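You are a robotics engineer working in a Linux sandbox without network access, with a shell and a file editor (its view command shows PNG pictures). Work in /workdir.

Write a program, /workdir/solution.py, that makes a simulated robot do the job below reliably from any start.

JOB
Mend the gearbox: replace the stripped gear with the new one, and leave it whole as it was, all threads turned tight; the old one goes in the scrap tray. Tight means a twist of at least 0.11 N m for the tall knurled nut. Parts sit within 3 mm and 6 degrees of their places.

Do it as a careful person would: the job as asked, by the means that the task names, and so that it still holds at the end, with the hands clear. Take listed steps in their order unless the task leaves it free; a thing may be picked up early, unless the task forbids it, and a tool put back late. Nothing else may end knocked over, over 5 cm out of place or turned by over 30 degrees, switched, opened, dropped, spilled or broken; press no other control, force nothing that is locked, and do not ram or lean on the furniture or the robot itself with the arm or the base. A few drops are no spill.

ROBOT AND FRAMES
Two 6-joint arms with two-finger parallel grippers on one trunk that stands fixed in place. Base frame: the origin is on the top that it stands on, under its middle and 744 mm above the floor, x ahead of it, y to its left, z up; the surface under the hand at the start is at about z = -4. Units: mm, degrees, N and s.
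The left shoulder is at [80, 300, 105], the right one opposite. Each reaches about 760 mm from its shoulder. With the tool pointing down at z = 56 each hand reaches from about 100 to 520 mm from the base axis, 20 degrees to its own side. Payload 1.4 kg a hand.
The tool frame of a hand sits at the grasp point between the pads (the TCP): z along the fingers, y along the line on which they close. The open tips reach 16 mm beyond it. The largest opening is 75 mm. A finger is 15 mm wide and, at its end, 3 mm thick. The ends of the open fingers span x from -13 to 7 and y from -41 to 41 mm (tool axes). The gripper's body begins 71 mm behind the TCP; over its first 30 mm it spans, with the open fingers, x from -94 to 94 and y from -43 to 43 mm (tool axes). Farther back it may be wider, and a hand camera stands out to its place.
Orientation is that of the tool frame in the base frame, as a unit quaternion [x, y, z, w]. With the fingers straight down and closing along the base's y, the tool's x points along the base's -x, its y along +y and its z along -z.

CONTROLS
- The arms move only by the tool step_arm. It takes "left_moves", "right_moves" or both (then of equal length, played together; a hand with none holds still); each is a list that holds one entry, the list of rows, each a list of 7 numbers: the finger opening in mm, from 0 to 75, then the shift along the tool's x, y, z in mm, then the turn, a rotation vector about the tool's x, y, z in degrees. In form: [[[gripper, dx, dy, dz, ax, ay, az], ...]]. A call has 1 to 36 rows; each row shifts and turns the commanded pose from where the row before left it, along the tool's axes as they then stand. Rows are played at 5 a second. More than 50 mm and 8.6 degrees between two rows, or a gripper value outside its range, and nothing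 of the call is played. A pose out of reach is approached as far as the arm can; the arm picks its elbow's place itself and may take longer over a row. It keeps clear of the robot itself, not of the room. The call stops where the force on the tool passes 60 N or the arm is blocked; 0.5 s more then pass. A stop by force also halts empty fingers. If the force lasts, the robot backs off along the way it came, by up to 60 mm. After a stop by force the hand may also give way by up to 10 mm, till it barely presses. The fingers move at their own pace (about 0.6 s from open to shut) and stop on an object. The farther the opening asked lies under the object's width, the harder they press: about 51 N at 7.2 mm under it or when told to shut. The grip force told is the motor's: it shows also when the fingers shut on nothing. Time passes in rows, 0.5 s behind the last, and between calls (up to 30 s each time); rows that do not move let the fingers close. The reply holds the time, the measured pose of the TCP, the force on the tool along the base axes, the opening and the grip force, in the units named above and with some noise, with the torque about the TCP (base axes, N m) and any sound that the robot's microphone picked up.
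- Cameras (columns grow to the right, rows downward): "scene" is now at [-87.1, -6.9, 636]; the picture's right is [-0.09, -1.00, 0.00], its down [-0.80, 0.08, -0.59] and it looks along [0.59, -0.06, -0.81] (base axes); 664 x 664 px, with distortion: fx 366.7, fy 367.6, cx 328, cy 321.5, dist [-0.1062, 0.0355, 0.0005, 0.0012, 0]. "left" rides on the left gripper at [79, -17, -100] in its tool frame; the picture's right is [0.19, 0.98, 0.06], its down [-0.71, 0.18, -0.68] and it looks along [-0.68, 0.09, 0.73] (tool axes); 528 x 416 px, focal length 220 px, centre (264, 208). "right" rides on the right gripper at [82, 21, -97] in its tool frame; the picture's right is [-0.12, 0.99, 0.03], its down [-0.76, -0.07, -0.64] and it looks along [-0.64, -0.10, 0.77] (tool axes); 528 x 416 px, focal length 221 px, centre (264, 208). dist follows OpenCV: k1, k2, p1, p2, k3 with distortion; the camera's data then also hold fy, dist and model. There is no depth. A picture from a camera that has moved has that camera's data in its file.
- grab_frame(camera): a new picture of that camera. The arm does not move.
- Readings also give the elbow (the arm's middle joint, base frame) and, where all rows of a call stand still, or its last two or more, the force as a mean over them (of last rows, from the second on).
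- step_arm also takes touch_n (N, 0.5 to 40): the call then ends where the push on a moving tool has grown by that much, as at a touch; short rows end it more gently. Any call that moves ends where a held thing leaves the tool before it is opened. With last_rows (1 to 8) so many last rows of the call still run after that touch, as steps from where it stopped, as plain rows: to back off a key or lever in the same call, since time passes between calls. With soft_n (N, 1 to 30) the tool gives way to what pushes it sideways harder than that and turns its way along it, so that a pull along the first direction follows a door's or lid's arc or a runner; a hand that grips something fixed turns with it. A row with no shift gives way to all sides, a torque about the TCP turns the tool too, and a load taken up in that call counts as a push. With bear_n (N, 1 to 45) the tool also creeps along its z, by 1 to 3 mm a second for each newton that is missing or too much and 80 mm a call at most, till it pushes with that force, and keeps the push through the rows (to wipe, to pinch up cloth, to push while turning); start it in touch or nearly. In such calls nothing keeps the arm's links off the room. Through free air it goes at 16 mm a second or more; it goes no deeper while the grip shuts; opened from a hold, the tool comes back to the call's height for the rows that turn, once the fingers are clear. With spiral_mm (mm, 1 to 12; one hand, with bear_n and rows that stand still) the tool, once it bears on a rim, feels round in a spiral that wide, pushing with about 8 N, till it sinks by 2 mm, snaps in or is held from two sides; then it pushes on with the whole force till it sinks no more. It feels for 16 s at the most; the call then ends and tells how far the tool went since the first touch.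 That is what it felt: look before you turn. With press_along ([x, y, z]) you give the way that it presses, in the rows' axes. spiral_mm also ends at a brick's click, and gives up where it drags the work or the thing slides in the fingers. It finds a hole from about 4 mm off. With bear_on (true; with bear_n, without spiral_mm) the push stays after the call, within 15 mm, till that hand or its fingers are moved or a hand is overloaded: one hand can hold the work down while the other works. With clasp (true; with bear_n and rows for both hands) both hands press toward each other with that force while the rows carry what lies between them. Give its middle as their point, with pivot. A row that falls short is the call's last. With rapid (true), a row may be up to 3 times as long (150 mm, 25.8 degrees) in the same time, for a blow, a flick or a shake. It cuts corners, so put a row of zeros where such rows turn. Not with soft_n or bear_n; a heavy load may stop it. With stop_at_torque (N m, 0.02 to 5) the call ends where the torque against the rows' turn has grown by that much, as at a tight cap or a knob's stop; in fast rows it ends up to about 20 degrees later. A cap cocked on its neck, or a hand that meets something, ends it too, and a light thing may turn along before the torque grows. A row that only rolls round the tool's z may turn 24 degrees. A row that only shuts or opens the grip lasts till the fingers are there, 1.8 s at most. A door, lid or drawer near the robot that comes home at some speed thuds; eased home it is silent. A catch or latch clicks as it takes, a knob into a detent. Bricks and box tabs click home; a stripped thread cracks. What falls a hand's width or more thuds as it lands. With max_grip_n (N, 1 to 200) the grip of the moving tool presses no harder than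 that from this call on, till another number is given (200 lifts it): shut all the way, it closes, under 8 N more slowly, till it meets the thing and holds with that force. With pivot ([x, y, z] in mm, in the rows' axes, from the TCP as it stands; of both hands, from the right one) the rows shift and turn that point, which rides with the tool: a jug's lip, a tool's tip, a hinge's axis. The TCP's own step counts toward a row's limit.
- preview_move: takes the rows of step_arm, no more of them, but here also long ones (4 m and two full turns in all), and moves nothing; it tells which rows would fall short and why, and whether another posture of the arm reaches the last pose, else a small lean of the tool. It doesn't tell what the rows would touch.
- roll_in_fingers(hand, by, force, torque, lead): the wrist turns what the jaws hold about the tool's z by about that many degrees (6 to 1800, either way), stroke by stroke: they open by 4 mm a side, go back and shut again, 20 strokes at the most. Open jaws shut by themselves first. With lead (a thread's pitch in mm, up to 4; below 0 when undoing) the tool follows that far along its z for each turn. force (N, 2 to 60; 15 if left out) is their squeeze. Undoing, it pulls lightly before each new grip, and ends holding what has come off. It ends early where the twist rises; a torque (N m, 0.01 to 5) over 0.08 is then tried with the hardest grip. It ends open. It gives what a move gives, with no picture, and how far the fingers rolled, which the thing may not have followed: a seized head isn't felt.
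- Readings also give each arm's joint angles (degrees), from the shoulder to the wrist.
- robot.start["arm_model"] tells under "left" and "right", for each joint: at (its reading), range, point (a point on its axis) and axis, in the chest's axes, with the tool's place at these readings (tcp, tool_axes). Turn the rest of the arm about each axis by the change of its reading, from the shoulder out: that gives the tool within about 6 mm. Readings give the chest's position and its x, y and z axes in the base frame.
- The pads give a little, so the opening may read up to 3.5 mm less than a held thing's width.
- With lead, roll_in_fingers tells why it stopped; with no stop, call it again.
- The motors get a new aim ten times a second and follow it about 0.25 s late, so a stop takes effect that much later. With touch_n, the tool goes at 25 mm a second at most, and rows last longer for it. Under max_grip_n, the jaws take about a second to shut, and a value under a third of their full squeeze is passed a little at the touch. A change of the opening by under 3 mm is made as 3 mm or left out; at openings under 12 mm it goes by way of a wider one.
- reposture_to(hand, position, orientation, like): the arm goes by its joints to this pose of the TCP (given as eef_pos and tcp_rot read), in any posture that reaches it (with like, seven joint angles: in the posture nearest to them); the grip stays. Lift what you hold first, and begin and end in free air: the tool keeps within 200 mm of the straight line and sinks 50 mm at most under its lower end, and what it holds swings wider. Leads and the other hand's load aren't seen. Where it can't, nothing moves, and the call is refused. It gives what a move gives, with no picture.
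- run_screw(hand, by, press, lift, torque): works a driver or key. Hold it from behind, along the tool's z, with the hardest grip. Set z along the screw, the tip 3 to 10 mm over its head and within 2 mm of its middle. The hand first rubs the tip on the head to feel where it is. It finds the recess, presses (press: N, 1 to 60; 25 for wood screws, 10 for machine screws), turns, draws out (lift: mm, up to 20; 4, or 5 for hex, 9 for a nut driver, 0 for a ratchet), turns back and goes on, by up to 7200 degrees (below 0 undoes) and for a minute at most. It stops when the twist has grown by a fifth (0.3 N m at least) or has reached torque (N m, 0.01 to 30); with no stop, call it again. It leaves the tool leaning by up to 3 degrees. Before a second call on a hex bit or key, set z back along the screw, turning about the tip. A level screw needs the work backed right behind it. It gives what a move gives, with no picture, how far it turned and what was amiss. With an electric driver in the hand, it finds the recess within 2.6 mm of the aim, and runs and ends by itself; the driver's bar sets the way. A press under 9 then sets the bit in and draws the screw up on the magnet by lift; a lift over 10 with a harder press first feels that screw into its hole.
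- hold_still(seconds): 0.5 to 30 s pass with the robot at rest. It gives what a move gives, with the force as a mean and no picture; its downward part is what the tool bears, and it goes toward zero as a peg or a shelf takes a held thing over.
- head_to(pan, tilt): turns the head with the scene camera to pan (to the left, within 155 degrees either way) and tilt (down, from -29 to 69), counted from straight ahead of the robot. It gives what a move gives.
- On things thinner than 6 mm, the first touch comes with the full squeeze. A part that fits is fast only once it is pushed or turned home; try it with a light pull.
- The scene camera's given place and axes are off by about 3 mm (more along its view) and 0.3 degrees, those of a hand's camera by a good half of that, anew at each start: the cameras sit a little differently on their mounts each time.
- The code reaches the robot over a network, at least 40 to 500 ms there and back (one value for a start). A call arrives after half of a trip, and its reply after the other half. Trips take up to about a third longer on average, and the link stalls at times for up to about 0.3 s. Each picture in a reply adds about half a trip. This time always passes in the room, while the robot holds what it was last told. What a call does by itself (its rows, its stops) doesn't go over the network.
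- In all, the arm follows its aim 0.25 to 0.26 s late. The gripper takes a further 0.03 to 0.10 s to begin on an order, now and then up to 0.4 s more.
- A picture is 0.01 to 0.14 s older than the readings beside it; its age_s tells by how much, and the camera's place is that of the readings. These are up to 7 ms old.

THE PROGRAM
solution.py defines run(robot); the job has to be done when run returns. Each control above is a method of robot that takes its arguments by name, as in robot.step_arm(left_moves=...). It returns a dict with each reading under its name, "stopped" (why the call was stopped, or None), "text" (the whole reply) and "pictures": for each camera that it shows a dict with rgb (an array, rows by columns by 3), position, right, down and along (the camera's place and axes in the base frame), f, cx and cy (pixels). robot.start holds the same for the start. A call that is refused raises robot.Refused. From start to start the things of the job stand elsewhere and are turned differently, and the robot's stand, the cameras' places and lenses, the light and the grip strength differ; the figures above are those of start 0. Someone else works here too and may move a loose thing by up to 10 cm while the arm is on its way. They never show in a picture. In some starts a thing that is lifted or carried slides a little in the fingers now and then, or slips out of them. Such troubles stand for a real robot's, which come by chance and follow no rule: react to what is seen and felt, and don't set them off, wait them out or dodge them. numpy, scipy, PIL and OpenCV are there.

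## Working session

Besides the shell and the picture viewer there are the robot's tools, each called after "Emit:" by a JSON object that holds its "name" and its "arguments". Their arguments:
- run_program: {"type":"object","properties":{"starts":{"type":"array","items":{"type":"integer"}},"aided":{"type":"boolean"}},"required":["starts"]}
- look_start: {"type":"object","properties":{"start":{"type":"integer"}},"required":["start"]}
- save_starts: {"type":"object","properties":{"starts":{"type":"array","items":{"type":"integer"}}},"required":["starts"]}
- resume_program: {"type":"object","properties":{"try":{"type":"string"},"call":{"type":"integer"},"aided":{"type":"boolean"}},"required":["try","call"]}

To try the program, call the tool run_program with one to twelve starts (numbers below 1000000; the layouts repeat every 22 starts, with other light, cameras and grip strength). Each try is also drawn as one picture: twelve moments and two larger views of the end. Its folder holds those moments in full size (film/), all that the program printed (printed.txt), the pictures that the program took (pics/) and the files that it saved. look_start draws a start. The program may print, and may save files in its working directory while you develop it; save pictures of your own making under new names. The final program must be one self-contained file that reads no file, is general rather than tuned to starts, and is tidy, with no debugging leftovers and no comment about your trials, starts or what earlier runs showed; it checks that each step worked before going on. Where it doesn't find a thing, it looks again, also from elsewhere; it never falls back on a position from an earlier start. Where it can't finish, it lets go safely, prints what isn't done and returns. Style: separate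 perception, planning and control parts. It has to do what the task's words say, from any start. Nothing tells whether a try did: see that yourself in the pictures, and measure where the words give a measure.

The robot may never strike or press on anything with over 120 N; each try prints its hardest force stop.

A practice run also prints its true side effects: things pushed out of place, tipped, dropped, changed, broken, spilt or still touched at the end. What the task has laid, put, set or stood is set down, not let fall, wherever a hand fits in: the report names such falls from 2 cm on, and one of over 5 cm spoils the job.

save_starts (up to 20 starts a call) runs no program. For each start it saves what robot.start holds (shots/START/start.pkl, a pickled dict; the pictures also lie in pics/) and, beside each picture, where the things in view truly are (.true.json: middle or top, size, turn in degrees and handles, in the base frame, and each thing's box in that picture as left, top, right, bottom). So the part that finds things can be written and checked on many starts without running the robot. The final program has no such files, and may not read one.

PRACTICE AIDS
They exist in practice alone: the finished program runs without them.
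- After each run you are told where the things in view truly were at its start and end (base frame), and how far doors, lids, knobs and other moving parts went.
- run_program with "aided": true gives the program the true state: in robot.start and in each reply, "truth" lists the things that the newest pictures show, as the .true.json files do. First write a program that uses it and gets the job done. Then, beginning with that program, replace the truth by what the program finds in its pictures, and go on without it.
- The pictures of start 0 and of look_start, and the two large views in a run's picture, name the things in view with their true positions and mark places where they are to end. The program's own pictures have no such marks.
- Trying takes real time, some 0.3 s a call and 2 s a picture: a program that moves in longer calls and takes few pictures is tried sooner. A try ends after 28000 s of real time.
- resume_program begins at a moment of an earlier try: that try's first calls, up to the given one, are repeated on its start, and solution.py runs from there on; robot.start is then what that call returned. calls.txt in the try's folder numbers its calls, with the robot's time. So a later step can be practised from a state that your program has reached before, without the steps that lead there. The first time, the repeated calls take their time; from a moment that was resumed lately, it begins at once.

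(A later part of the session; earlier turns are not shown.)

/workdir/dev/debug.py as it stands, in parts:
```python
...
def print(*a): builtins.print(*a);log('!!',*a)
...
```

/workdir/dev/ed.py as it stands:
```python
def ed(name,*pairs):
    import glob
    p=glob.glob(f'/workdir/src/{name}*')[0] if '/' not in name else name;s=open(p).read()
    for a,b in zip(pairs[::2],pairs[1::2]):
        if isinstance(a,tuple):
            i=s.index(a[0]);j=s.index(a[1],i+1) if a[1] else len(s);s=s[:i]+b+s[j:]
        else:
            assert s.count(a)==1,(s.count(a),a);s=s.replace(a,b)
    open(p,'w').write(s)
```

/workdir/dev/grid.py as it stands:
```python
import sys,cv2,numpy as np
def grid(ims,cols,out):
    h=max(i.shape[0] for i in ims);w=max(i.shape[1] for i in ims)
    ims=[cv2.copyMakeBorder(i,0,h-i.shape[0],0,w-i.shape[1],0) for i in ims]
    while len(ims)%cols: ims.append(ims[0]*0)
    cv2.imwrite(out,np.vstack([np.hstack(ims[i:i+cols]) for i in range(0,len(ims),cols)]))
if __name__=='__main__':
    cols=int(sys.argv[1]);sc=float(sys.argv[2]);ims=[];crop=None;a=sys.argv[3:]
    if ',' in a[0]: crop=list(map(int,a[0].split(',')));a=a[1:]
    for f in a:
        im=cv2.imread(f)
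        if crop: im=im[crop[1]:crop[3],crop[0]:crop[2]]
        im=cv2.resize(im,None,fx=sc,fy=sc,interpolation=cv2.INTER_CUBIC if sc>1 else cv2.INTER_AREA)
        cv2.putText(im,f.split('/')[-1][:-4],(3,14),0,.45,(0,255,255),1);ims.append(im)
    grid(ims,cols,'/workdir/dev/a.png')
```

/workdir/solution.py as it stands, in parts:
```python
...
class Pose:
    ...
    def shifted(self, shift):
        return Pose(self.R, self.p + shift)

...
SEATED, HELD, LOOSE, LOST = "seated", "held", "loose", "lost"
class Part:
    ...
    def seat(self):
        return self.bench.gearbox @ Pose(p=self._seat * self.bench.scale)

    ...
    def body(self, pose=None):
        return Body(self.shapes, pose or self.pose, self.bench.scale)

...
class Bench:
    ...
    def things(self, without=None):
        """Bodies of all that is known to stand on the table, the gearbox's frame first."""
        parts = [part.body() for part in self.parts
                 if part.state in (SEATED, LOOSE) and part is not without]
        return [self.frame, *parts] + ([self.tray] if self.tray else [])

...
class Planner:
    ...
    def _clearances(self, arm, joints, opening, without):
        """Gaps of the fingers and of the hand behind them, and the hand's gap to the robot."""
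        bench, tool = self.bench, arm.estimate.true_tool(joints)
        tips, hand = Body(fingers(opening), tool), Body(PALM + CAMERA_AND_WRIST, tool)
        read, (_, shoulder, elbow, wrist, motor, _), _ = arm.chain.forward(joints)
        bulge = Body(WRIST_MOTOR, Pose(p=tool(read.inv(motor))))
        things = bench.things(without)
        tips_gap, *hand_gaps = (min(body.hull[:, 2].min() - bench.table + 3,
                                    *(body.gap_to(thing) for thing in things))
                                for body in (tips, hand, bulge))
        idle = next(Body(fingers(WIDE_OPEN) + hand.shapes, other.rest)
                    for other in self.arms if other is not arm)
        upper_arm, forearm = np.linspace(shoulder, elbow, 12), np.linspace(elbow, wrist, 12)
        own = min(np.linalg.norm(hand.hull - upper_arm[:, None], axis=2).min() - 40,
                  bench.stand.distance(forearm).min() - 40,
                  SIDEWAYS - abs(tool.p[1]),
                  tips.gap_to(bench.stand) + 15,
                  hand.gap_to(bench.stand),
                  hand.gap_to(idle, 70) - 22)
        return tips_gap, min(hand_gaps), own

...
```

View /workdir/runs/039_start162/film.png

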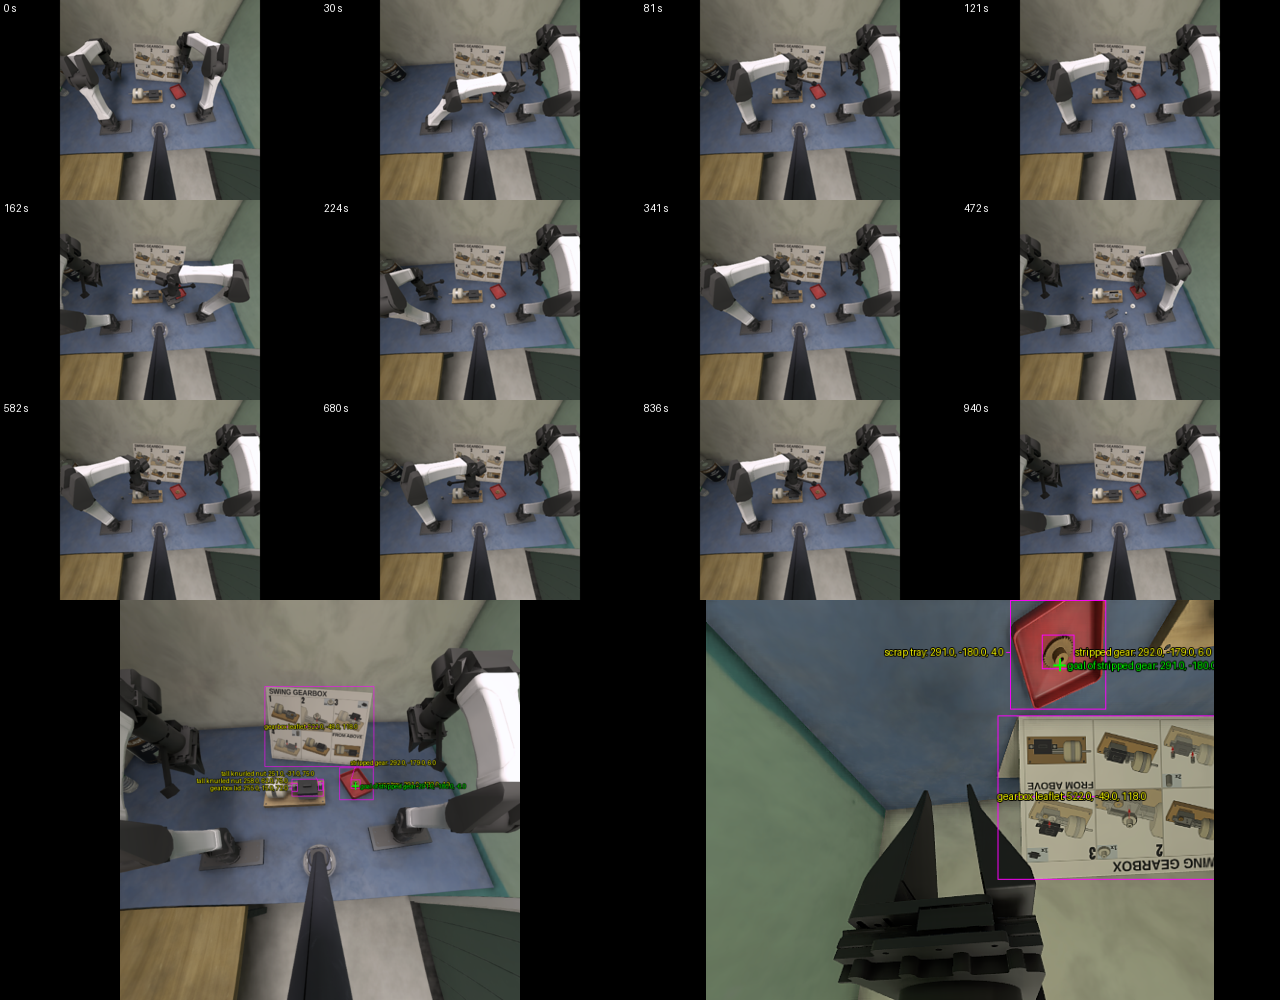

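```bash
cd /workdir && cat build.sh; grep -n -A1 "^# ====" solution.py | grep -v "====\|^--" | grep "#" | cut -c1-110; cat src/25_bench.py | sed -n 1,162p
```

```text
#!/bin/bash
# usage: build.sh [extra files]
cd /workdir; python - "$@" <<'P'
import glob,sys
open('solution.py','w').write('\n\n'.join(open(f).read() for f in sorted(glob.glob('src/*.py')))+''.join(open(f).read() for f in sys.argv[1:]))
P
python -m pyflakes solution.py 2>/dev/null; python -c "import ast;ast.parse(open('/workdir/solution.py').read())"; wc -l solution.py
11-# Geometry
261-# Shapes of the things, in mm at their nominal size
263-# Gearbox frame: origin on the table midway between the studs, x away from the motor, z up.
340-# What is known of the bench
504-# Perception: cameras and edges
741-# Perception: the bench as the head's camera sees it
870-# Perception: the parts
1034-# Kinematics, and where the hands truly are
1168-# Perception: what a hand's camera tells of the hand
1217-# Planning
1219-# A grip is the tool's pose in a part's frame. Its lean is about the line on which the
1596-# Control: the arms
1797-# Control: getting about and looking
1962-# Control: handling the parts
2264-# The job
# =====================================================================================
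# What is known of the bench
# =====================================================================================

SEATED, HELD, LOOSE, LOST = "seated", "held", "loose", "lost"


class Part:
    """A part of the gearbox. Lengths are nominal; heights count from its underside."""

    shapes = None
    round = True     # looks the same however it is turned about its own axis
    rests = (0,)     # tilts at which it can lie: upright, the next best, and any others
    topples = 0      # from this tilt or less it falls back on its underside
    radius = 0
    middle = 0       # height of its bulk
    proud = 0        # how far above its seat it stays when it is only slipped on
    tolerance = 0.9  # pixels by which its edges may miss its shapes

    def __init__(self, bench, name, seat, pin):
        self.bench, self.name = bench, name
        self._seat, self._pin = np.array(seat, float), pin
        self.state, self.arm = SEATED, None
        self.tried = []  # its tilt, the arm and the tool's pose, of each grip since a good one
        self.place = Pose()  # from its seat if seated, from the tool if held, else from the base

    @property
    def seat(self):
        return self.bench.gearbox @ Pose(p=self._seat * self.bench.scale)

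    @property
    def pin(self):
        """How far it has to rise from its seat to clear its studs or its shaft."""
        return (self._pin - self._seat[2]) * self.bench.scale

    @property
    def anchor(self):
        if self.state == HELD:
            return self.arm.tool
        return self.seat if self.state == SEATED else Pose()

    @property
    def pose(self):
        return self.anchor @ self.place

    def put(self, state, pose, arm=None):
        self.state, self.arm = state, arm
        self.place = self.anchor.inv @ pose

    def lose(self):
        self.put(LOST, self.pose)

    def body(self, pose=None):
        return Body(self.shapes, pose or self.pose, self.bench.scale)

    def centre(self, pose=None):
        return (pose or self.pose)(Z * self.middle * self.bench.scale)

    def resting(self, attitude, spot):
        """Its pose with the bulk over that spot and its lowest point on the spot's level."""
        pose = Pose(attitude)
        lowest = self.body(pose).hull[:, 2].min()
        return pose.shifted(spot - np.r_[self.centre(pose)[:2], lowest])

    def turned_over(self, pose):
        return pose @ about(self.centre(Pose()), np.r_[0, 0, 0, 180 * X])

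    def is_on_its_pin(self, pose):
        offset = self.seat.inv @ pose
        return (np.hypot(*offset.p[:2]) < 3.5 and -4 < offset.p[2] < self.proud + 3.5
                and tilt_of(offset) < 10)

    def handle(self, approach):
        """The point to take it by and its width there, for fingers that point this way."""
        raise NotImplementedError

    def has_colour(self, rgb):
        return True


class Nut(Part):
    shapes, rests, topples, tolerance = NUT, (0, 90, 180), 20, 1.25
    radius, middle, proud = NUT_RADIUS, NUT_HEIGHT / 2, THREAD_LENGTH

    def handle(self, approach):
        return Z * (self.middle - approach[2] * (self.middle - PAD)), 2 * NUT_RADIUS


class Lid(Part):
    shapes, round, rests, topples = LID, False, (0, 180, 157), 68
    radius, middle = 60, LID_ROOF / 2

    def handle(self, approach):
        if approach[2] < -0.5:
            return Z * (LID_TOP - PAD), 12
        return np.array([-np.copysign(53, approach[0]), 0, EAR / 2]), 18

    def has_colour(self, rgb):
        return 0.6 * rgb.max() < rgb.min() < 130


class Gear(Part):
    shapes, rests, topples, tolerance = GEAR, (0, 123, 180), 55, 1.4
    radius, middle = GEAR_RADIUS, DISC / 2

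    def handle(self, approach):
        if approach[2] < -0.6:
            return Z * (DISC + GEAR_HEIGHT) / 2, 2 * HUB_RADIUS
        return Z * self.middle, 2 * GEAR_RADIUS - 1


class NewGear(Gear):
    def has_colour(self, rgb):
        return rgb.min() > 0.7 * rgb.max()


class StrippedGear(Gear):
    def has_colour(self, rgb):
        return rgb[2] < 0.8 * rgb[0]


class Bench:
    """The gearbox, its parts and the tray. The gearbox anchors the frame that all poses are in."""

    def __init__(self, gearbox, scale):
        self.gearbox, self.scale = gearbox, scale
        self.table = gearbox.p[2]
        self.stand = Body(STAND)
        self.tray = self.floor_plan = None
        self.nuts = [Nut(self, name, (x, 0, RIM + EAR), STUD_TOP)
                     for name, x in (("outer nut", STUD_X), ("inner nut", -STUD_X))]
        self.lid = Lid(self, "lid", (0, 0, RIM), STUD_TOP)
        self.old_gear = StrippedGear(self, "stripped gear", SHAFT_FOOT, SHAFT_TOP)
        self.new_gear = NewGear(self, "new gear", SHAFT_FOOT, SHAFT_TOP)
        self.new_gear.lose()
        self.parts = [*self.nuts, self.lid, self.old_gear, self.new_gear]

    @property
    def frame(self):
        return Body(FRAME, self.gearbox, self.scale)

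    def things(self, without=None):
        """Bodies of all that is known to stand on the table, the gearbox's frame first."""
        parts = [part.body() for part in self.parts
                 if part.state in (SEATED, LOOSE) and part is not without]
        return [self.frame, *parts] + ([self.tray] if self.tray else [])

    def has_room_for(self, part, pose):
        """Whether a part can lie so: not inside anything, and high up only on the box itself."""
        centre = part.centre(pose)
        lid = self.lid.body(self.lid.seat)
        on_the_box = lid.distance(np.r_[centre[:2], lid.pose.p[2]]) < 2
        return ((on_the_box or centre[2] < self.table + BOARD_TOP + 25)
                and min(body.distance(centre) for body in self.things(part) + [self.stand]) > -3)

    def load_of(self, arm):
        return next((part for part in self.parts if part.arm is arm), None)

    def in_tray(self, part):
        below = np.r_[part.centre()[:2], self.table + TRAY_FLOOR / 2]
        return (part.state == LOOSE and self.tray.distance(below) < 0
                and part.body().hull[:, 2].min() < self.table + TRAY_RIM / 2)
```

```bash
cd /workdir && python - <<'E'
p='src/10_geometry.py';s=open(p).read()
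open(p,'w').write('''"""Mends the gearbox: nuts and lid off, stripped gear to the tray, new gear in, lid and nuts on.

Perception fits the things' shapes to the edges in the pictures; the gearbox, seen from a hand,
also tells where that hand truly is. Planning chooses hands, grips and ways. Control carries
them out, and checks each step by sight or by feel.
"""

'''+s)
E
./build.sh && awk 'length>100' solution.py; cp solution.py bak/solution_040.py; cp -r src bak/src40
```

```text
2307 solution.py
```

Emit:
{"name": "run_program", "arguments": {"starts": [171,172,173,174,175,176,177,178,179,180,181,182]}}

```text
start 171: the program ran to its end; ended at 917 s after 615 calls; force stops 0; side effects: none; picture: runs/040_start171/film.png
truly, at the start (base frame, mm): new gear middle [172.0, -29.0, 4.0], turned 65.0 degrees; gearbox lid middle [304.0, 128.0, 73.0], turned -84.0 degrees; tall knurled nut middle [299.0, 175.0, 76.0], turned -84.0 degrees; tall knurled nut middle [309.0, 82.0, 76.0], turned -84.0 degrees; scrap top [387.0, -30.0, -4.0], turned 65.0 degrees; gearbox leaflet middle [602.0, 166.0, 126.0], turned -91.0 degrees; scrap tray middle [387.0, -30.0, 6.0], turned 65.0 degrees
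truly, at the end (base frame, mm): gearbox lid middle [303.0, 129.0, 73.0], turned -84.0 degrees; tall knurled nut middle [299.0, 175.0, 76.0], turned 21.0 degrees; tall knurled nut middle [309.0, 82.0, 76.0], turned 139.0 degrees; stripped gear middle [388.0, -26.0, 7.0], turned -116.0 degrees; scrap top [387.0, -30.0, -4.0], turned 65.0 degrees; scrap tray middle [387.0, -30.0, 6.0], turned 65.0 degrees; gearbox leaflet middle [602.0, 166.0, 126.0], turned -91.0 degrees
The inner nut is tight, at 0.24 N m.
The outer nut is tight, at 0.26 N m.
The gearbox is mended.

start 172: the program ran to its end; ended at 784 s after 637 calls; force stops 0; side effects: none; picture: runs/040_start172/film.png
truly, at the start (base frame, mm): new gear middle [187.0, 34.0, 9.0], turned -142.0 degrees; gearbox lid middle [300.0, 90.0, 76.0], turned -93.0 degrees; tall knurled nut middle [302.0, 135.0, 81.0], turned 176.0 degrees; tall knurled nut middle [297.0, 45.0, 81.0], turned -135.0 degrees; scrap top [286.0, -58.0, 2.0], turned -94.0 degrees; scrap tray middle [286.0, -58.0, 12.0], turned -94.0 degrees; gearbox leaflet middle [545.0, 36.0, 133.0], turned -108.0 degrees
truly, at the end (base frame, mm): gearbox lid middle [299.0, 90.0, 76.0], turned -94.0 degrees; tall knurled nut middle [302.0, 135.0, 79.0], turned 162.0 degrees; tall knurled nut middle [297.0, 45.0, 79.0], turned -27.0 degrees; stripped gear middle [288.0, -59.0, 13.0], turned -114.0 degrees; scrap top [286.0, -58.0, 2.0], turned -94.0 degrees; scrap tray middle [286.0, -58.0, 12.0], turned -94.0 degrees; gearbox leaflet middle [545.0, 36.0, 133.0], turned -108.0 degrees
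The inner nut is tight, at 0.49 N m.
The outer nut is tight, at 0.38 N m.
The gearbox is mended.

start 173: the program ran to its end; ended at 748 s after 584 calls; force stops 0; side effects: none; picture: runs/040_start173/film.png
truly, at the start (base frame, mm): new gear middle [265.0, 194.0, 4.0], turned 51.0 degrees; gearbox lid middle [251.0, 45.0, 73.0], turned -129.0 degrees; tall knurled nut middle [280.0, 81.0, 77.0], turned -40.0 degrees; tall knurled nut middle [222.0, 10.0, 77.0], turned 72.0 degrees; scrap top [108.0, -126.0, -3.0], turned 82.0 degrees; scrap tray middle [108.0, -126.0, 7.0], turned 82.0 degrees; gearbox leaflet middle [491.0, -81.0, 128.0], turned -138.0 degrees
truly, at the end (base frame, mm): gearbox lid middle [251.0, 46.0, 73.0], turned -128.0 degrees; tall knurled nut middle [280.0, 81.0, 76.0], turned -136.0 degrees; tall knurled nut middle [222.0, 10.0, 76.0], turned 66.0 degrees; stripped gear middle [112.0, -127.0, 8.0], turned -77.0 degrees; scrap top [108.0, -126.0, -3.0], turned 82.0 degrees; scrap tray middle [108.0, -126.0, 7.0], turned 82.0 degrees; gearbox leaflet middle [491.0, -81.0, 128.0], turned -138.0 degrees
The inner nut is tight, at 0.47 N m.
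The outer nut is tight, at 0.47 N m.
The gearbox is mended.

start 174: the program ran to its end; ended at 978 s after 686 calls; force stops 0; side effects: none; picture: runs/040_start174/film.png
truly, at the start (base frame, mm): new gear middle [414.0, 143.0, 7.0], turned -37.0 degrees; gearbox lid middle [314.0, 29.0, 78.0], turned -84.0 degrees; tall knurled nut middle [309.0, 76.0, 81.0], turned -84.0 degrees; tall knurled nut middle [319.0, -18.0, 81.0], turned -84.0 degrees; scrap top [434.0, -152.0, -1.0], turned -70.0 degrees; scrap tray middle [434.0, -152.0, 8.0], turned -70.0 degrees; gearbox leaflet middle [619.0, 103.0, 127.0], turned -79.0 degrees
truly, at the end (base frame, mm): gearbox lid middle [314.0, 29.0, 78.0], turned -83.0 degrees; tall knurled nut middle [309.0, 76.0, 81.0], turned -140.0 degrees; tall knurled nut middle [319.0, -18.0, 81.0], turned -143.0 degrees; stripped gear middle [436.0, -152.0, 11.0], turned 1.0 degrees; scrap top [434.0, -152.0, -1.0], turned -70.0 degrees; scrap tray middle [434.0, -152.0, 8.0], turned -70.0 degrees
The inner nut is tight, at 0.42 N m.
The outer nut is tight, at 0.53 N m.
The gearbox is mended.

start 175: the program ran to its end; ended at 863 s after 644 calls; force stops 0; side effects: none; picture: runs/040_start175/film.png
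truly, at the start (base frame, mm): new gear middle [230.0, -135.0, 2.0], turned -112.0 degrees; gearbox lid middle [280.0, 121.0, 69.0], turned -91.0 degrees; tall knurled nut middle [281.0, 166.0, 73.0], turned 14.0 degrees; tall knurled nut middle [280.0, 76.0, 73.0], turned 127.0 degrees; scrap top [318.0, -15.0, -6.0], turned 102.0 degrees; gearbox leaflet middle [520.0, 52.0, 117.0], turned -83.0 degrees; scrap tray middle [318.0, -15.0, 4.0], turned 102.0 degrees
truly, at the end (base frame, mm): gearbox lid middle [281.0, 121.0, 69.0], turned -91.0 degrees; tall knurled nut middle [281.0, 166.0, 72.0], turned -46.0 degrees; tall knurled nut middle [280.0, 76.0, 72.0], turned 179.0 degrees; stripped gear middle [319.0, -14.0, 6.0], turned -127.0 degrees; scrap top [318.0, -15.0, -6.0], turned 102.0 degrees; scrap tray middle [318.0, -15.0, 4.0], turned 102.0 degrees; gearbox leaflet middle [520.0, 52.0, 117.0], turned -83.0 degrees
The inner nut is tight, at 0.41 N m.
The outer nut is tight, at 0.27 N m.
The gearbox is mended.

start 176: the program ran to its end; ended at 772 s after 623 calls; force stops 0; side effects: none; picture: runs/040_start176/film.png
truly, at the start (base frame, mm): new gear middle [262.0, -15.0, 7.0], turned 78.0 degrees; gearbox lid middle [326.0, 124.0, 75.0], turned -96.0 degrees; tall knurled nut middle [332.0, 169.0, 78.0], turned -96.0 degrees; tall knurled nut middle [321.0, 79.0, 78.0], turned -96.0 degrees; scrap top [388.0, -29.0, 0.0], turned 103.0 degrees; scrap tray middle [388.0, -29.0, 9.0], turned 103.0 degrees; gearbox leaflet middle [614.0, 94.0, 124.0], turned -86.0 degrees
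truly, at the end (base frame, mm): gearbox lid middle [327.0, 123.0, 75.0], turned -97.0 degrees; tall knurled nut middle [332.0, 169.0, 78.0], turned -178.0 degrees; tall knurled nut middle [321.0, 79.0, 78.0], turned 134.0 degrees; stripped gear middle [387.0, -32.0, 11.0], turned 173.0 degrees; scrap top [388.0, -29.0, 0.0], turned 103.0 degrees; scrap tray middle [388.0, -29.0, 9.0], turned 103.0 degrees
The inner nut is tight, at 0.23 N m.
The outer nut is tight, at 0.27 N m.
The gearbox is mended.

start 177: the program ran to its end; ended at 956 s after 743 calls; force stops 0; side effects: none; picture: runs/040_start177/film.png
truly, at the start (base frame, mm): new gear middle [214.0, -42.0, 9.0], turned 79.0 degrees; gearbox lid middle [325.0, 55.0, 80.0], turned -91.0 degrees; tall knurled nut middle [326.0, 102.0, 84.0], turned 52.0 degrees; tall knurled nut middle [324.0, 7.0, 84.0], turned 138.0 degrees; scrap top [380.0, -131.0, 1.0], turned -148.0 degrees; scrap tray middle [380.0, -131.0, 10.0], turned -148.0 degrees; gearbox leaflet middle [586.0, 149.0, 123.0], turned -93.0 degrees
truly, at the end (base frame, mm): gearbox lid middle [325.0, 55.0, 80.0], turned -92.0 degrees; tall knurled nut middle [326.0, 102.0, 83.0], turned 146.0 degrees; tall knurled nut middle [324.0, 7.0, 83.0], turned 78.0 degrees; stripped gear middle [383.0, -132.0, 13.0], turned 133.0 degrees; scrap top [380.0, -131.0, 1.0], turned -148.0 degrees; scrap tray middle [380.0, -131.0, 10.0], turned -148.0 degrees; gearbox leaflet middle [586.0, 149.0, 123.0], turned -93.0 degrees
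The inner nut is tight, at 0.53 N m.
The outer nut is tight, at 0.68 N m.
The gearbox is mended.

start 178: the program ran to its end; ended at 950 s after 754 calls; force stops 0; side effects: none; picture: runs/040_start178/film.png
truly, at the start (base frame, mm): new gear middle [136.0, -21.0, 2.0], turned -174.0 degrees; gearbox lid middle [228.0, 48.0, 72.0], turned -85.0 degrees; tall knurled nut middle [225.0, 94.0, 75.0], turned -85.0 degrees; tall knurled nut middle [232.0, 1.0, 75.0], turned -85.0 degrees; scrap top [335.0, -157.0, -5.0], turned -85.0 degrees; scrap tray middle [335.0, -157.0, 4.0], turned -85.0 degrees; gearbox leaflet middle [513.0, 88.0, 130.0], turned -92.0 degrees
truly, at the end (base frame, mm): gearbox lid middle [229.0, 48.0, 72.0], turned -85.0 degrees; tall knurled nut middle [225.0, 94.0, 75.0], turned -149.0 degrees; tall knurled nut middle [232.0, 1.0, 75.0], turned -152.0 degrees; stripped gear middle [340.0, -158.0, 6.0], turned -135.0 degrees; scrap top [335.0, -157.0, -5.0], turned -85.0 degrees; scrap tray middle [335.0, -157.0, 4.0], turned -85.0 degrees; gearbox leaflet middle [513.0, 88.0, 130.0], turned -92.0 degrees
The inner nut is tight, at 0.41 N m.
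The outer nut is tight, at 0.42 N m.
The gearbox is mended.

start 179: the program ran to its end; ended at 876 s after 691 calls; force stops 0; side effects: none; picture: runs/040_start179/film.png
truly, at the start (base frame, mm): new gear middle [88.0, -98.0, 4.0], turned -69.0 degrees; gearbox lid middle [301.0, 47.0, 74.0], turned -83.0 degrees; tall knurled nut middle [295.0, 93.0, 76.0], turned -83.0 degrees; tall knurled nut middle [306.0, 1.0, 76.0], turned -83.0 degrees; scrap top [388.0, -82.0, -4.0], turned -11.0 degrees; gearbox leaflet middle [526.0, 232.0, 125.0], turned -87.0 degrees; scrap tray middle [388.0, -82.0, 6.0], turned -11.0 degrees
truly, at the end (base frame, mm): gearbox lid middle [301.0, 47.0, 74.0], turned -83.0 degrees; tall knurled nut middle [295.0, 93.0, 76.0], turned -95.0 degrees; tall knurled nut middle [306.0, 1.0, 76.0], turned 106.0 degrees; stripped gear middle [391.0, -83.0, 8.0], turned -1.0 degrees; scrap top [388.0, -82.0, -4.0], turned -11.0 degrees; gearbox leaflet middle [526.0, 232.0, 125.0], turned -87.0 degrees; scrap tray middle [388.0, -82.0, 6.0], turned -11.0 degrees
Trouble: the inner nut isn't where it should be.
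The inner nut is tight, at 0.37 N m.
The outer nut is tight, at 0.57 N m.
The gearbox is mended.

start 180: the program ran to its end; ended at 1155 s after 746 calls; force stops 0; side effects: none; picture: runs/040_start180/film.png
truly, at the start (base frame, mm): new gear middle [217.0, 112.0, 6.0], turned 177.0 degrees; gearbox lid middle [289.0, 142.0, 78.0], turned -87.0 degrees; tall knurled nut middle [287.0, 189.0, 82.0], turned 153.0 degrees; tall knurled nut middle [292.0, 94.0, 82.0], turned 94.0 degrees; scrap top [369.0, 4.0, -2.0], turned -163.0 degrees; gearbox leaflet middle [589.0, 135.0, 125.0], turned -88.0 degrees; scrap tray middle [369.0, 4.0, 8.0], turned -163.0 degrees
truly, at the end (base frame, mm): gearbox lid middle [289.0, 142.0, 77.0], turned -87.0 degrees; tall knurled nut middle [287.0, 189.0, 80.0], turned -74.0 degrees; tall knurled nut middle [292.0, 94.0, 80.0], turned -133.0 degrees; stripped gear middle [369.0, 4.0, 10.0], turned -103.0 degrees; scrap top [369.0, 4.0, -2.0], turned -163.0 degrees; scrap tray middle [369.0, 4.0, 8.0], turned -163.0 degrees; gearbox leaflet middle [589.0, 135.0, 125.0], turned -88.0 degrees
The inner nut is tight, at 0.29 N m.
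Trouble: the outer nut isn't down in its seat.
Trouble: something holds the left hand up.
The outer nut is tight, at 0.24 N m.
The gearbox is mended.

start 181: the program ran to its end; ended at 956 s after 659 calls; force stops 0; side effects: none; picture: runs/040_start181/film.png
truly, at the start (base frame, mm): new gear middle [225.0, 32.0, 11.0], turned 131.0 degrees; gearbox lid middle [274.0, 107.0, 77.0], turned -91.0 degrees; tall knurled nut middle [275.0, 151.0, 81.0], turned 70.0 degrees; tall knurled nut middle [273.0, 62.0, 80.0], turned -91.0 degrees; scrap top [359.0, -94.0, 3.0], turned -88.0 degrees; gearbox leaflet middle [567.0, 239.0, 131.0], turned -95.0 degrees; scrap tray middle [359.0, -94.0, 13.0], turned -88.0 degrees
truly, at the end (base frame, mm): gearbox lid middle [274.0, 106.0, 77.0], turned -91.0 degrees; tall knurled nut middle [275.0, 151.0, 80.0], turned -149.0 degrees; tall knurled nut middle [273.0, 62.0, 80.0], turned 116.0 degrees; stripped gear middle [361.0, -96.0, 15.0], turned 19.0 degrees; scrap top [359.0, -94.0, 3.0], turned -88.0 degrees; scrap tray middle [359.0, -94.0, 13.0], turned -88.0 degrees; gearbox leaflet middle [567.0, 239.0, 131.0], turned -95.0 degrees
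The inner nut is tight, at 0.20 N m.
The outer nut is tight, at 0.27 N m.
The gearbox is mended.

start 182: the program ran to its end; ended at 838 s after 618 calls; force stops 0; side effects: none; picture: runs/040_start182/film.png
truly, at the start (base frame, mm): new gear middle [240.0, -34.0, 8.0], turned 72.0 degrees; gearbox lid middle [321.0, 46.0, 77.0], turned -87.0 degrees; tall knurled nut middle [319.0, 92.0, 80.0], turned -87.0 degrees; tall knurled nut middle [323.0, 0.0, 80.0], turned 19.0 degrees; scrap top [427.0, -179.0, 0.0], turned -93.0 degrees; scrap tray middle [427.0, -179.0, 9.0], turned -93.0 degrees; gearbox leaflet middle [577.0, 192.0, 131.0], turned -91.0 degrees
truly, at the end (base frame, mm): gearbox lid middle [321.0, 45.0, 77.0], turned -87.0 degrees; tall knurled nut middle [319.0, 92.0, 80.0], turned -118.0 degrees; tall knurled nut middle [323.0, 0.0, 80.0], turned -109.0 degrees; stripped gear middle [428.0, -180.0, 12.0], turned -113.0 degrees; scrap top [427.0, -179.0, 0.0], turned -93.0 degrees; scrap tray middle [427.0, -179.0, 9.0], turned -93.0 degrees; gearbox leaflet middle [577.0, 192.0, 131.0], turned -91.0 degrees
The inner nut is tight, at 0.20 N m.
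The outer nut is tight, at 0.30 N m.
The gearbox is mended.
```

```bash
cd /workdir/dev && cat > t28.py <<'E'
from lib import *
run,a,b=sys.argv[1],int(sys.argv[2]),int(sys.argv[3])
F=sorted(glob.glob(f'/workdir/runs/{run}/pics/*.png'),key=lambda f:int(os.path.basename(f).split('_')[0]))
if a<0: print([os.path.basename(f)[:-4] for f in F]);sys.exit()
ims=[]
for f in F:
    n=int(os.path.basename(f).split('_')[0])
    if a<=n<=b:
        im=cv2.resize(cv2.imread(f),(396,312));cv2.putText(im,os.path.basename(f),(3,14),0,.5,(0,255,255),1);ims.append(im)
grid(ims,4,'a.png')
E
python t28.py 040_start179 -1 0; python t28.py 040_start180 -1 0
```

```text
['000_scene', '000_left', '000_right', '005_scene', '006_scene', '011_left', '014_left', '016_left', '022_left', '024_left', '027_left', '033_left', '035_left', '038_left', '040_left', '134_left', '149_left', '151_left', '232_left', '242_left', '247_left', '255_left', '269_left', '281_right', '283_right', '285_right', '293_right', '306_right', '317_right', '327_right', '341_right', '358_right', '364_right', '376_right', '395_right', '403_left', '409_left', '411_left', '413_left', '418_scene', '423_left', '425_left', '427_left', '432_left', '434_left', '436_left', '442_left', '454_left', '471_left', '473_left', '594_left', '602_left', '618_left', '634_left', '636_left', '744_left']
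['000_scene', '000_left', '000_right', '005_scene', '006_scene', '012_left', '014_left', '017_left', '022_left', '025_left', '028_left', '034_left', '037_left', '039_left', '042_left', '142_left', '155_left', '158_left', '237_left', '249_left', '253_left', '265_left', '279_left', '284_left', '298_left', '311_left', '317_left', '327_left', '347_left', '353_left', '370_left', '388_left', '395_left', '407_left', '419_left', '421_left', '582_left', '586_left', '595_left', '610_left', '615_scene', '616_scene', '624_scene', '625_scene', '631_left', '633_left', '635_left', '640_left', '642_left', '644_left', '646_left', '803_left']
```

```bash
cd /workdir/dev && python t28.py 040_start179 327 427; cp a.png b.png; python t28.py 040_start180 586 646; sed -n 560,600p ../runs/040_start180/calls.txt | tr '\n' ';'
```

```text
560 880.2 s step_arm;561 880.7 s grab_frame;562 881.4 s grab_frame;563 882.1 s preview_move;564 882.7 s preview_move;565 883.1 s preview_move;566 887.2 s step_arm;567 888.4 s step_arm;568 890.3 s step_arm;569 894.0 s step_arm;570 894.4 s grab_frame;571 895.2 s grab_frame;572 896.0 s preview_move;573 896.5 s preview_move;574 896.9 s preview_move;575 900.6 s step_arm;576 902.4 s step_arm;577 902.9 s grab_frame;578 905.3 s step_arm;579 905.7 s grab_frame;580 908.3 s step_arm;581 908.7 s grab_frame;582 913.6 s preview_move;583 914.0 s preview_move;584 914.3 s preview_move;585 916.5 s step_arm;586 916.9 s grab_frame;587 919.2 s step_arm;588 919.6 s grab_frame;589 921.9 s step_arm;590 922.3 s grab_frame;591 926.6 s step_arm;592 926.9 s grab_frame;593 928.9 s step_arm;594 930.2 s step_arm;595 931.3 s step_arm;596 932.4 s step_arm;597 933.6 s step_arm;598 934.8 s step_arm;599 935.8 s step_arm;600 937.3 s step_arm;
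```

View /workdir/dev/b.png

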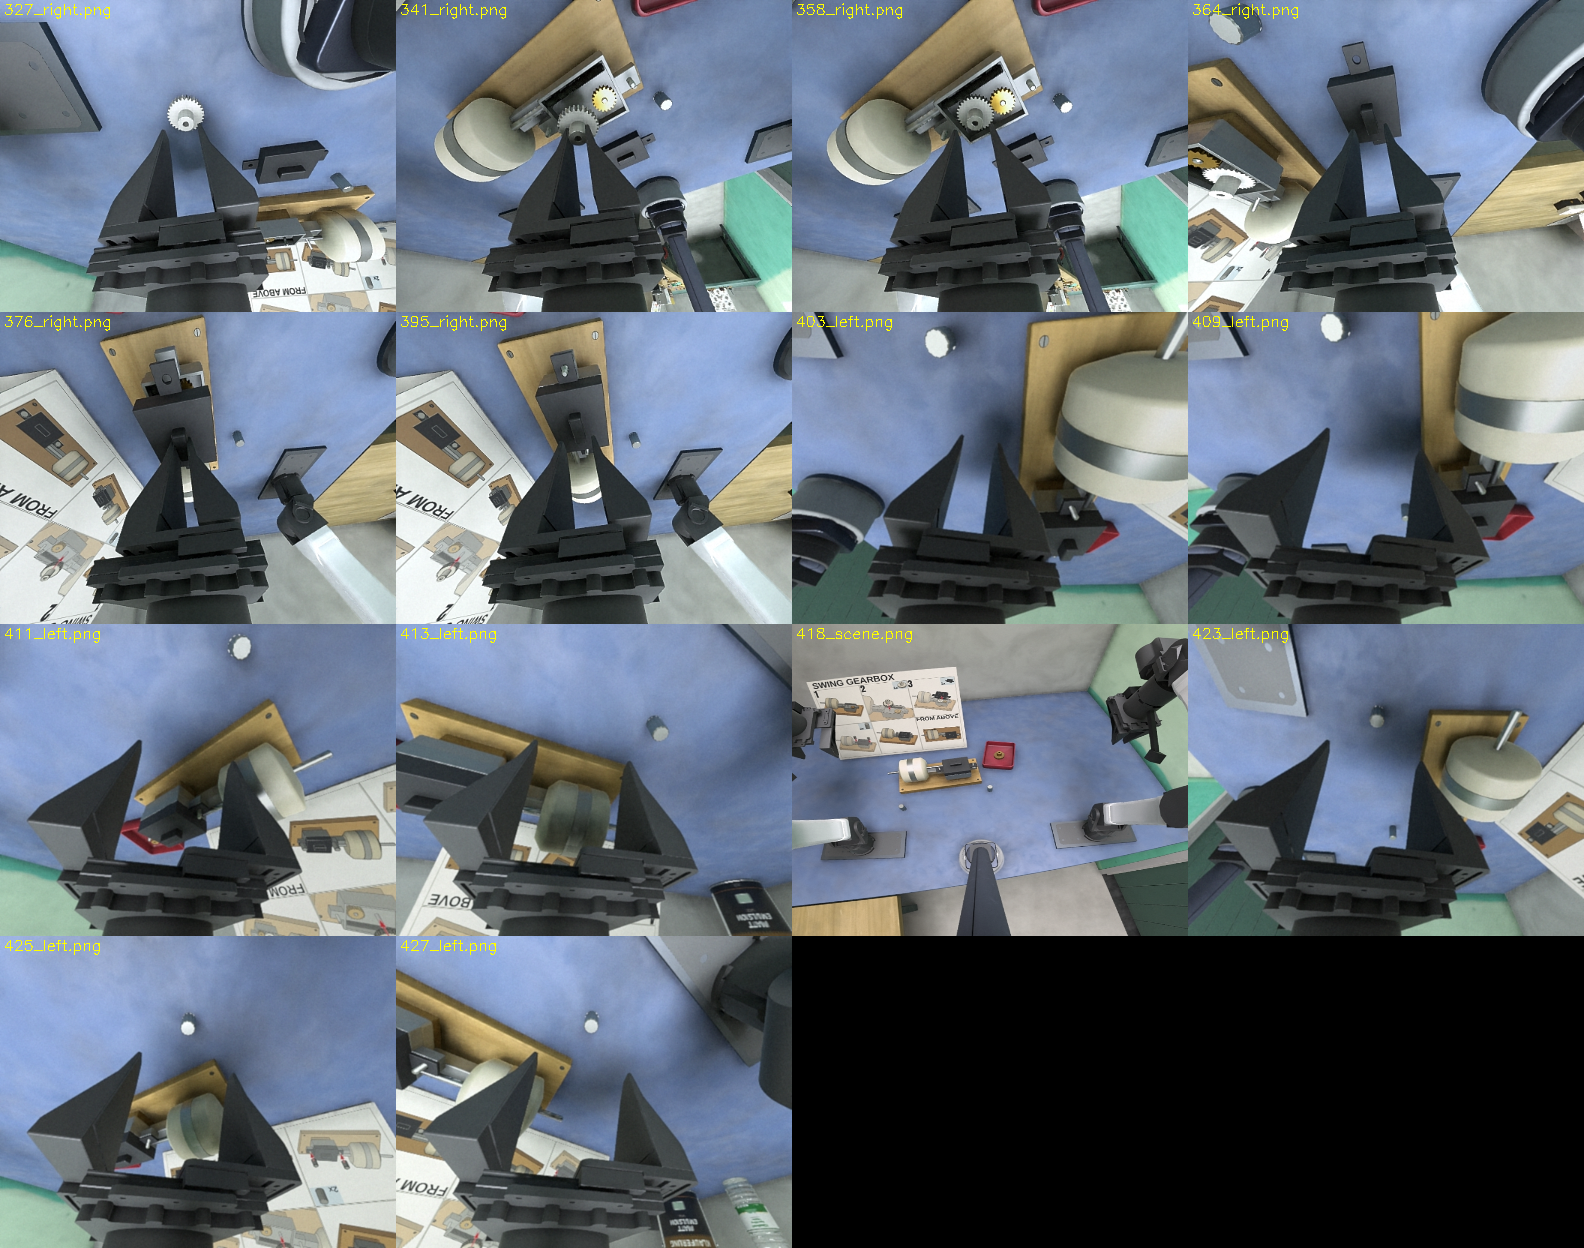

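View /workdir/dev/a.png

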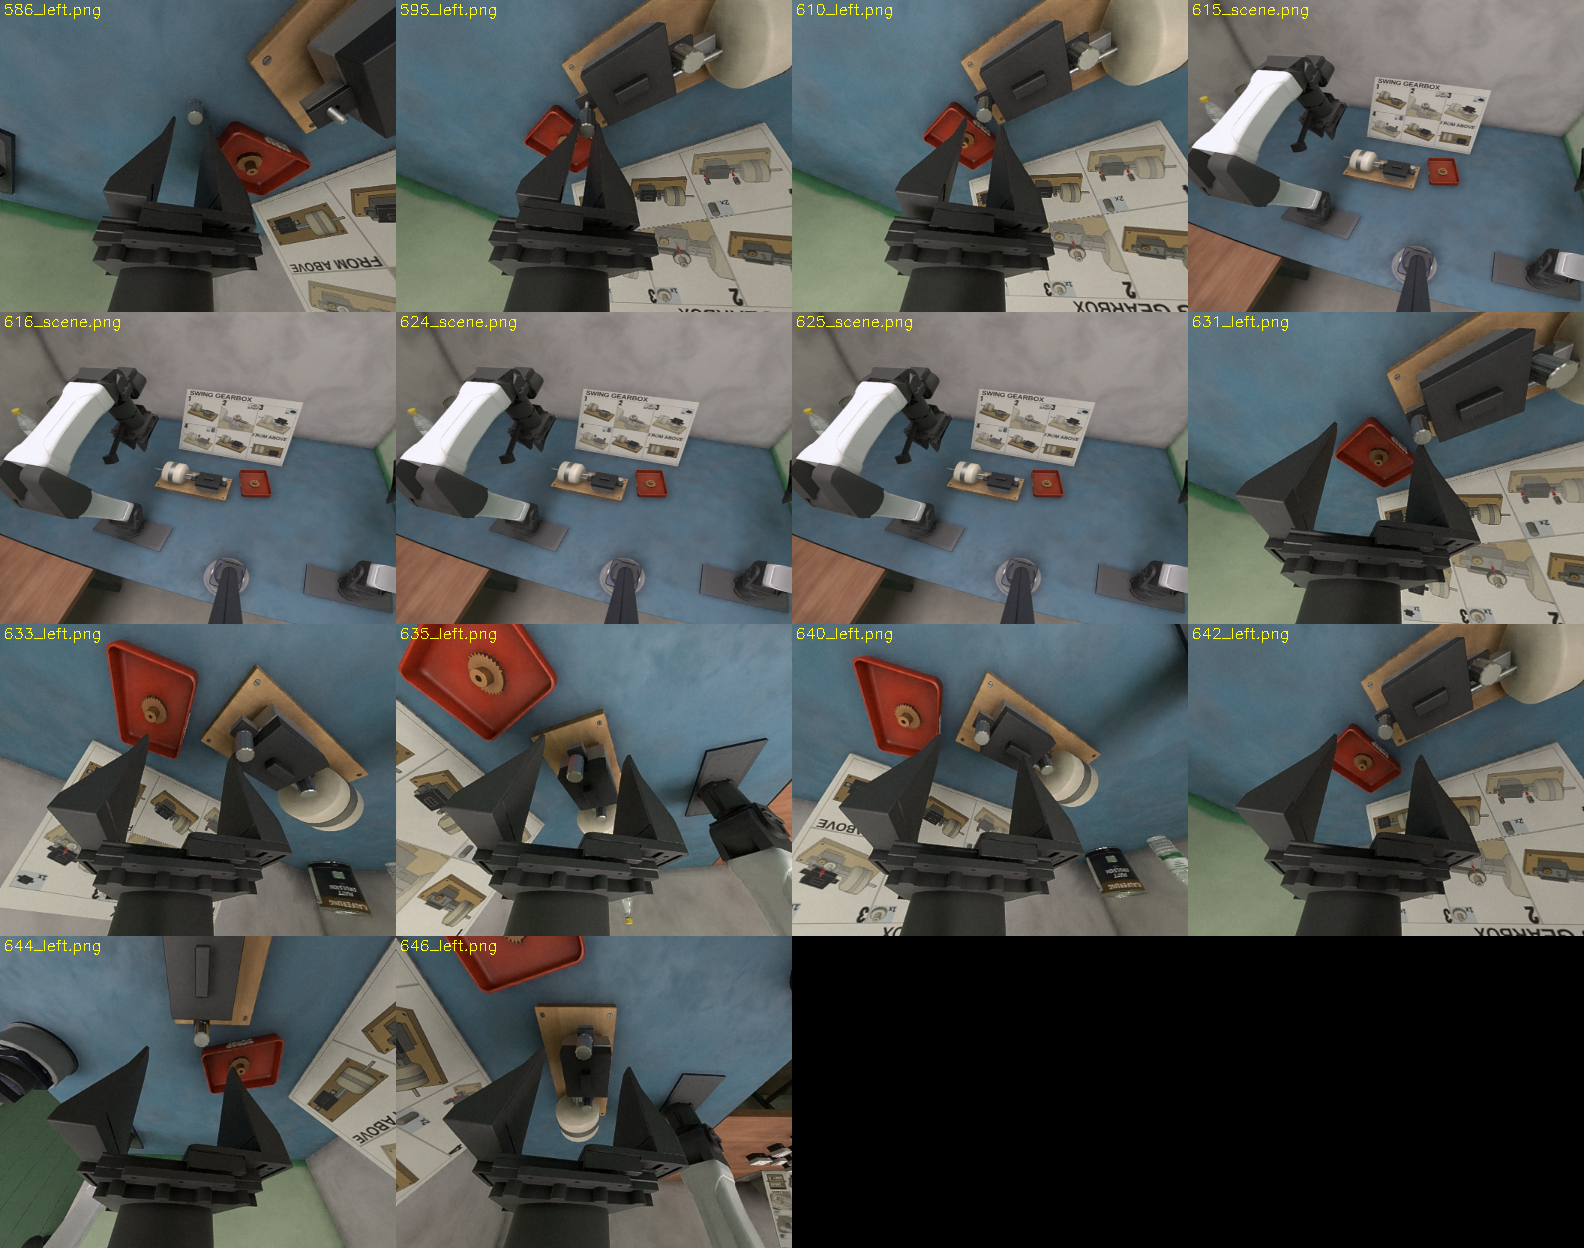

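```bash
cd /workdir/dev && python - <<'E'
from ed import ed
ed('25','''    def has_room_for(self, part, pose):
''','''    def obstacles(self, without=None):
        """What a hand keeps clear of: the things, and the seats on which lost parts may be."""
        return self.things(without) + [part.body(part.seat.shifted(Z * part.proud))
                                       for part in self.parts if part.state == LOST]

    def has_room_for(self, part, pose):
''')
ed('60','''        things = bench.things(without)
''','''        things = bench.obstacles(without)
''')
E
cd .. && ./build.sh && awk 'length>100' solution.py; cp solution.py bak/solution_041.py; cp -r src bak/src41
```

```text
2312 solution.py
```

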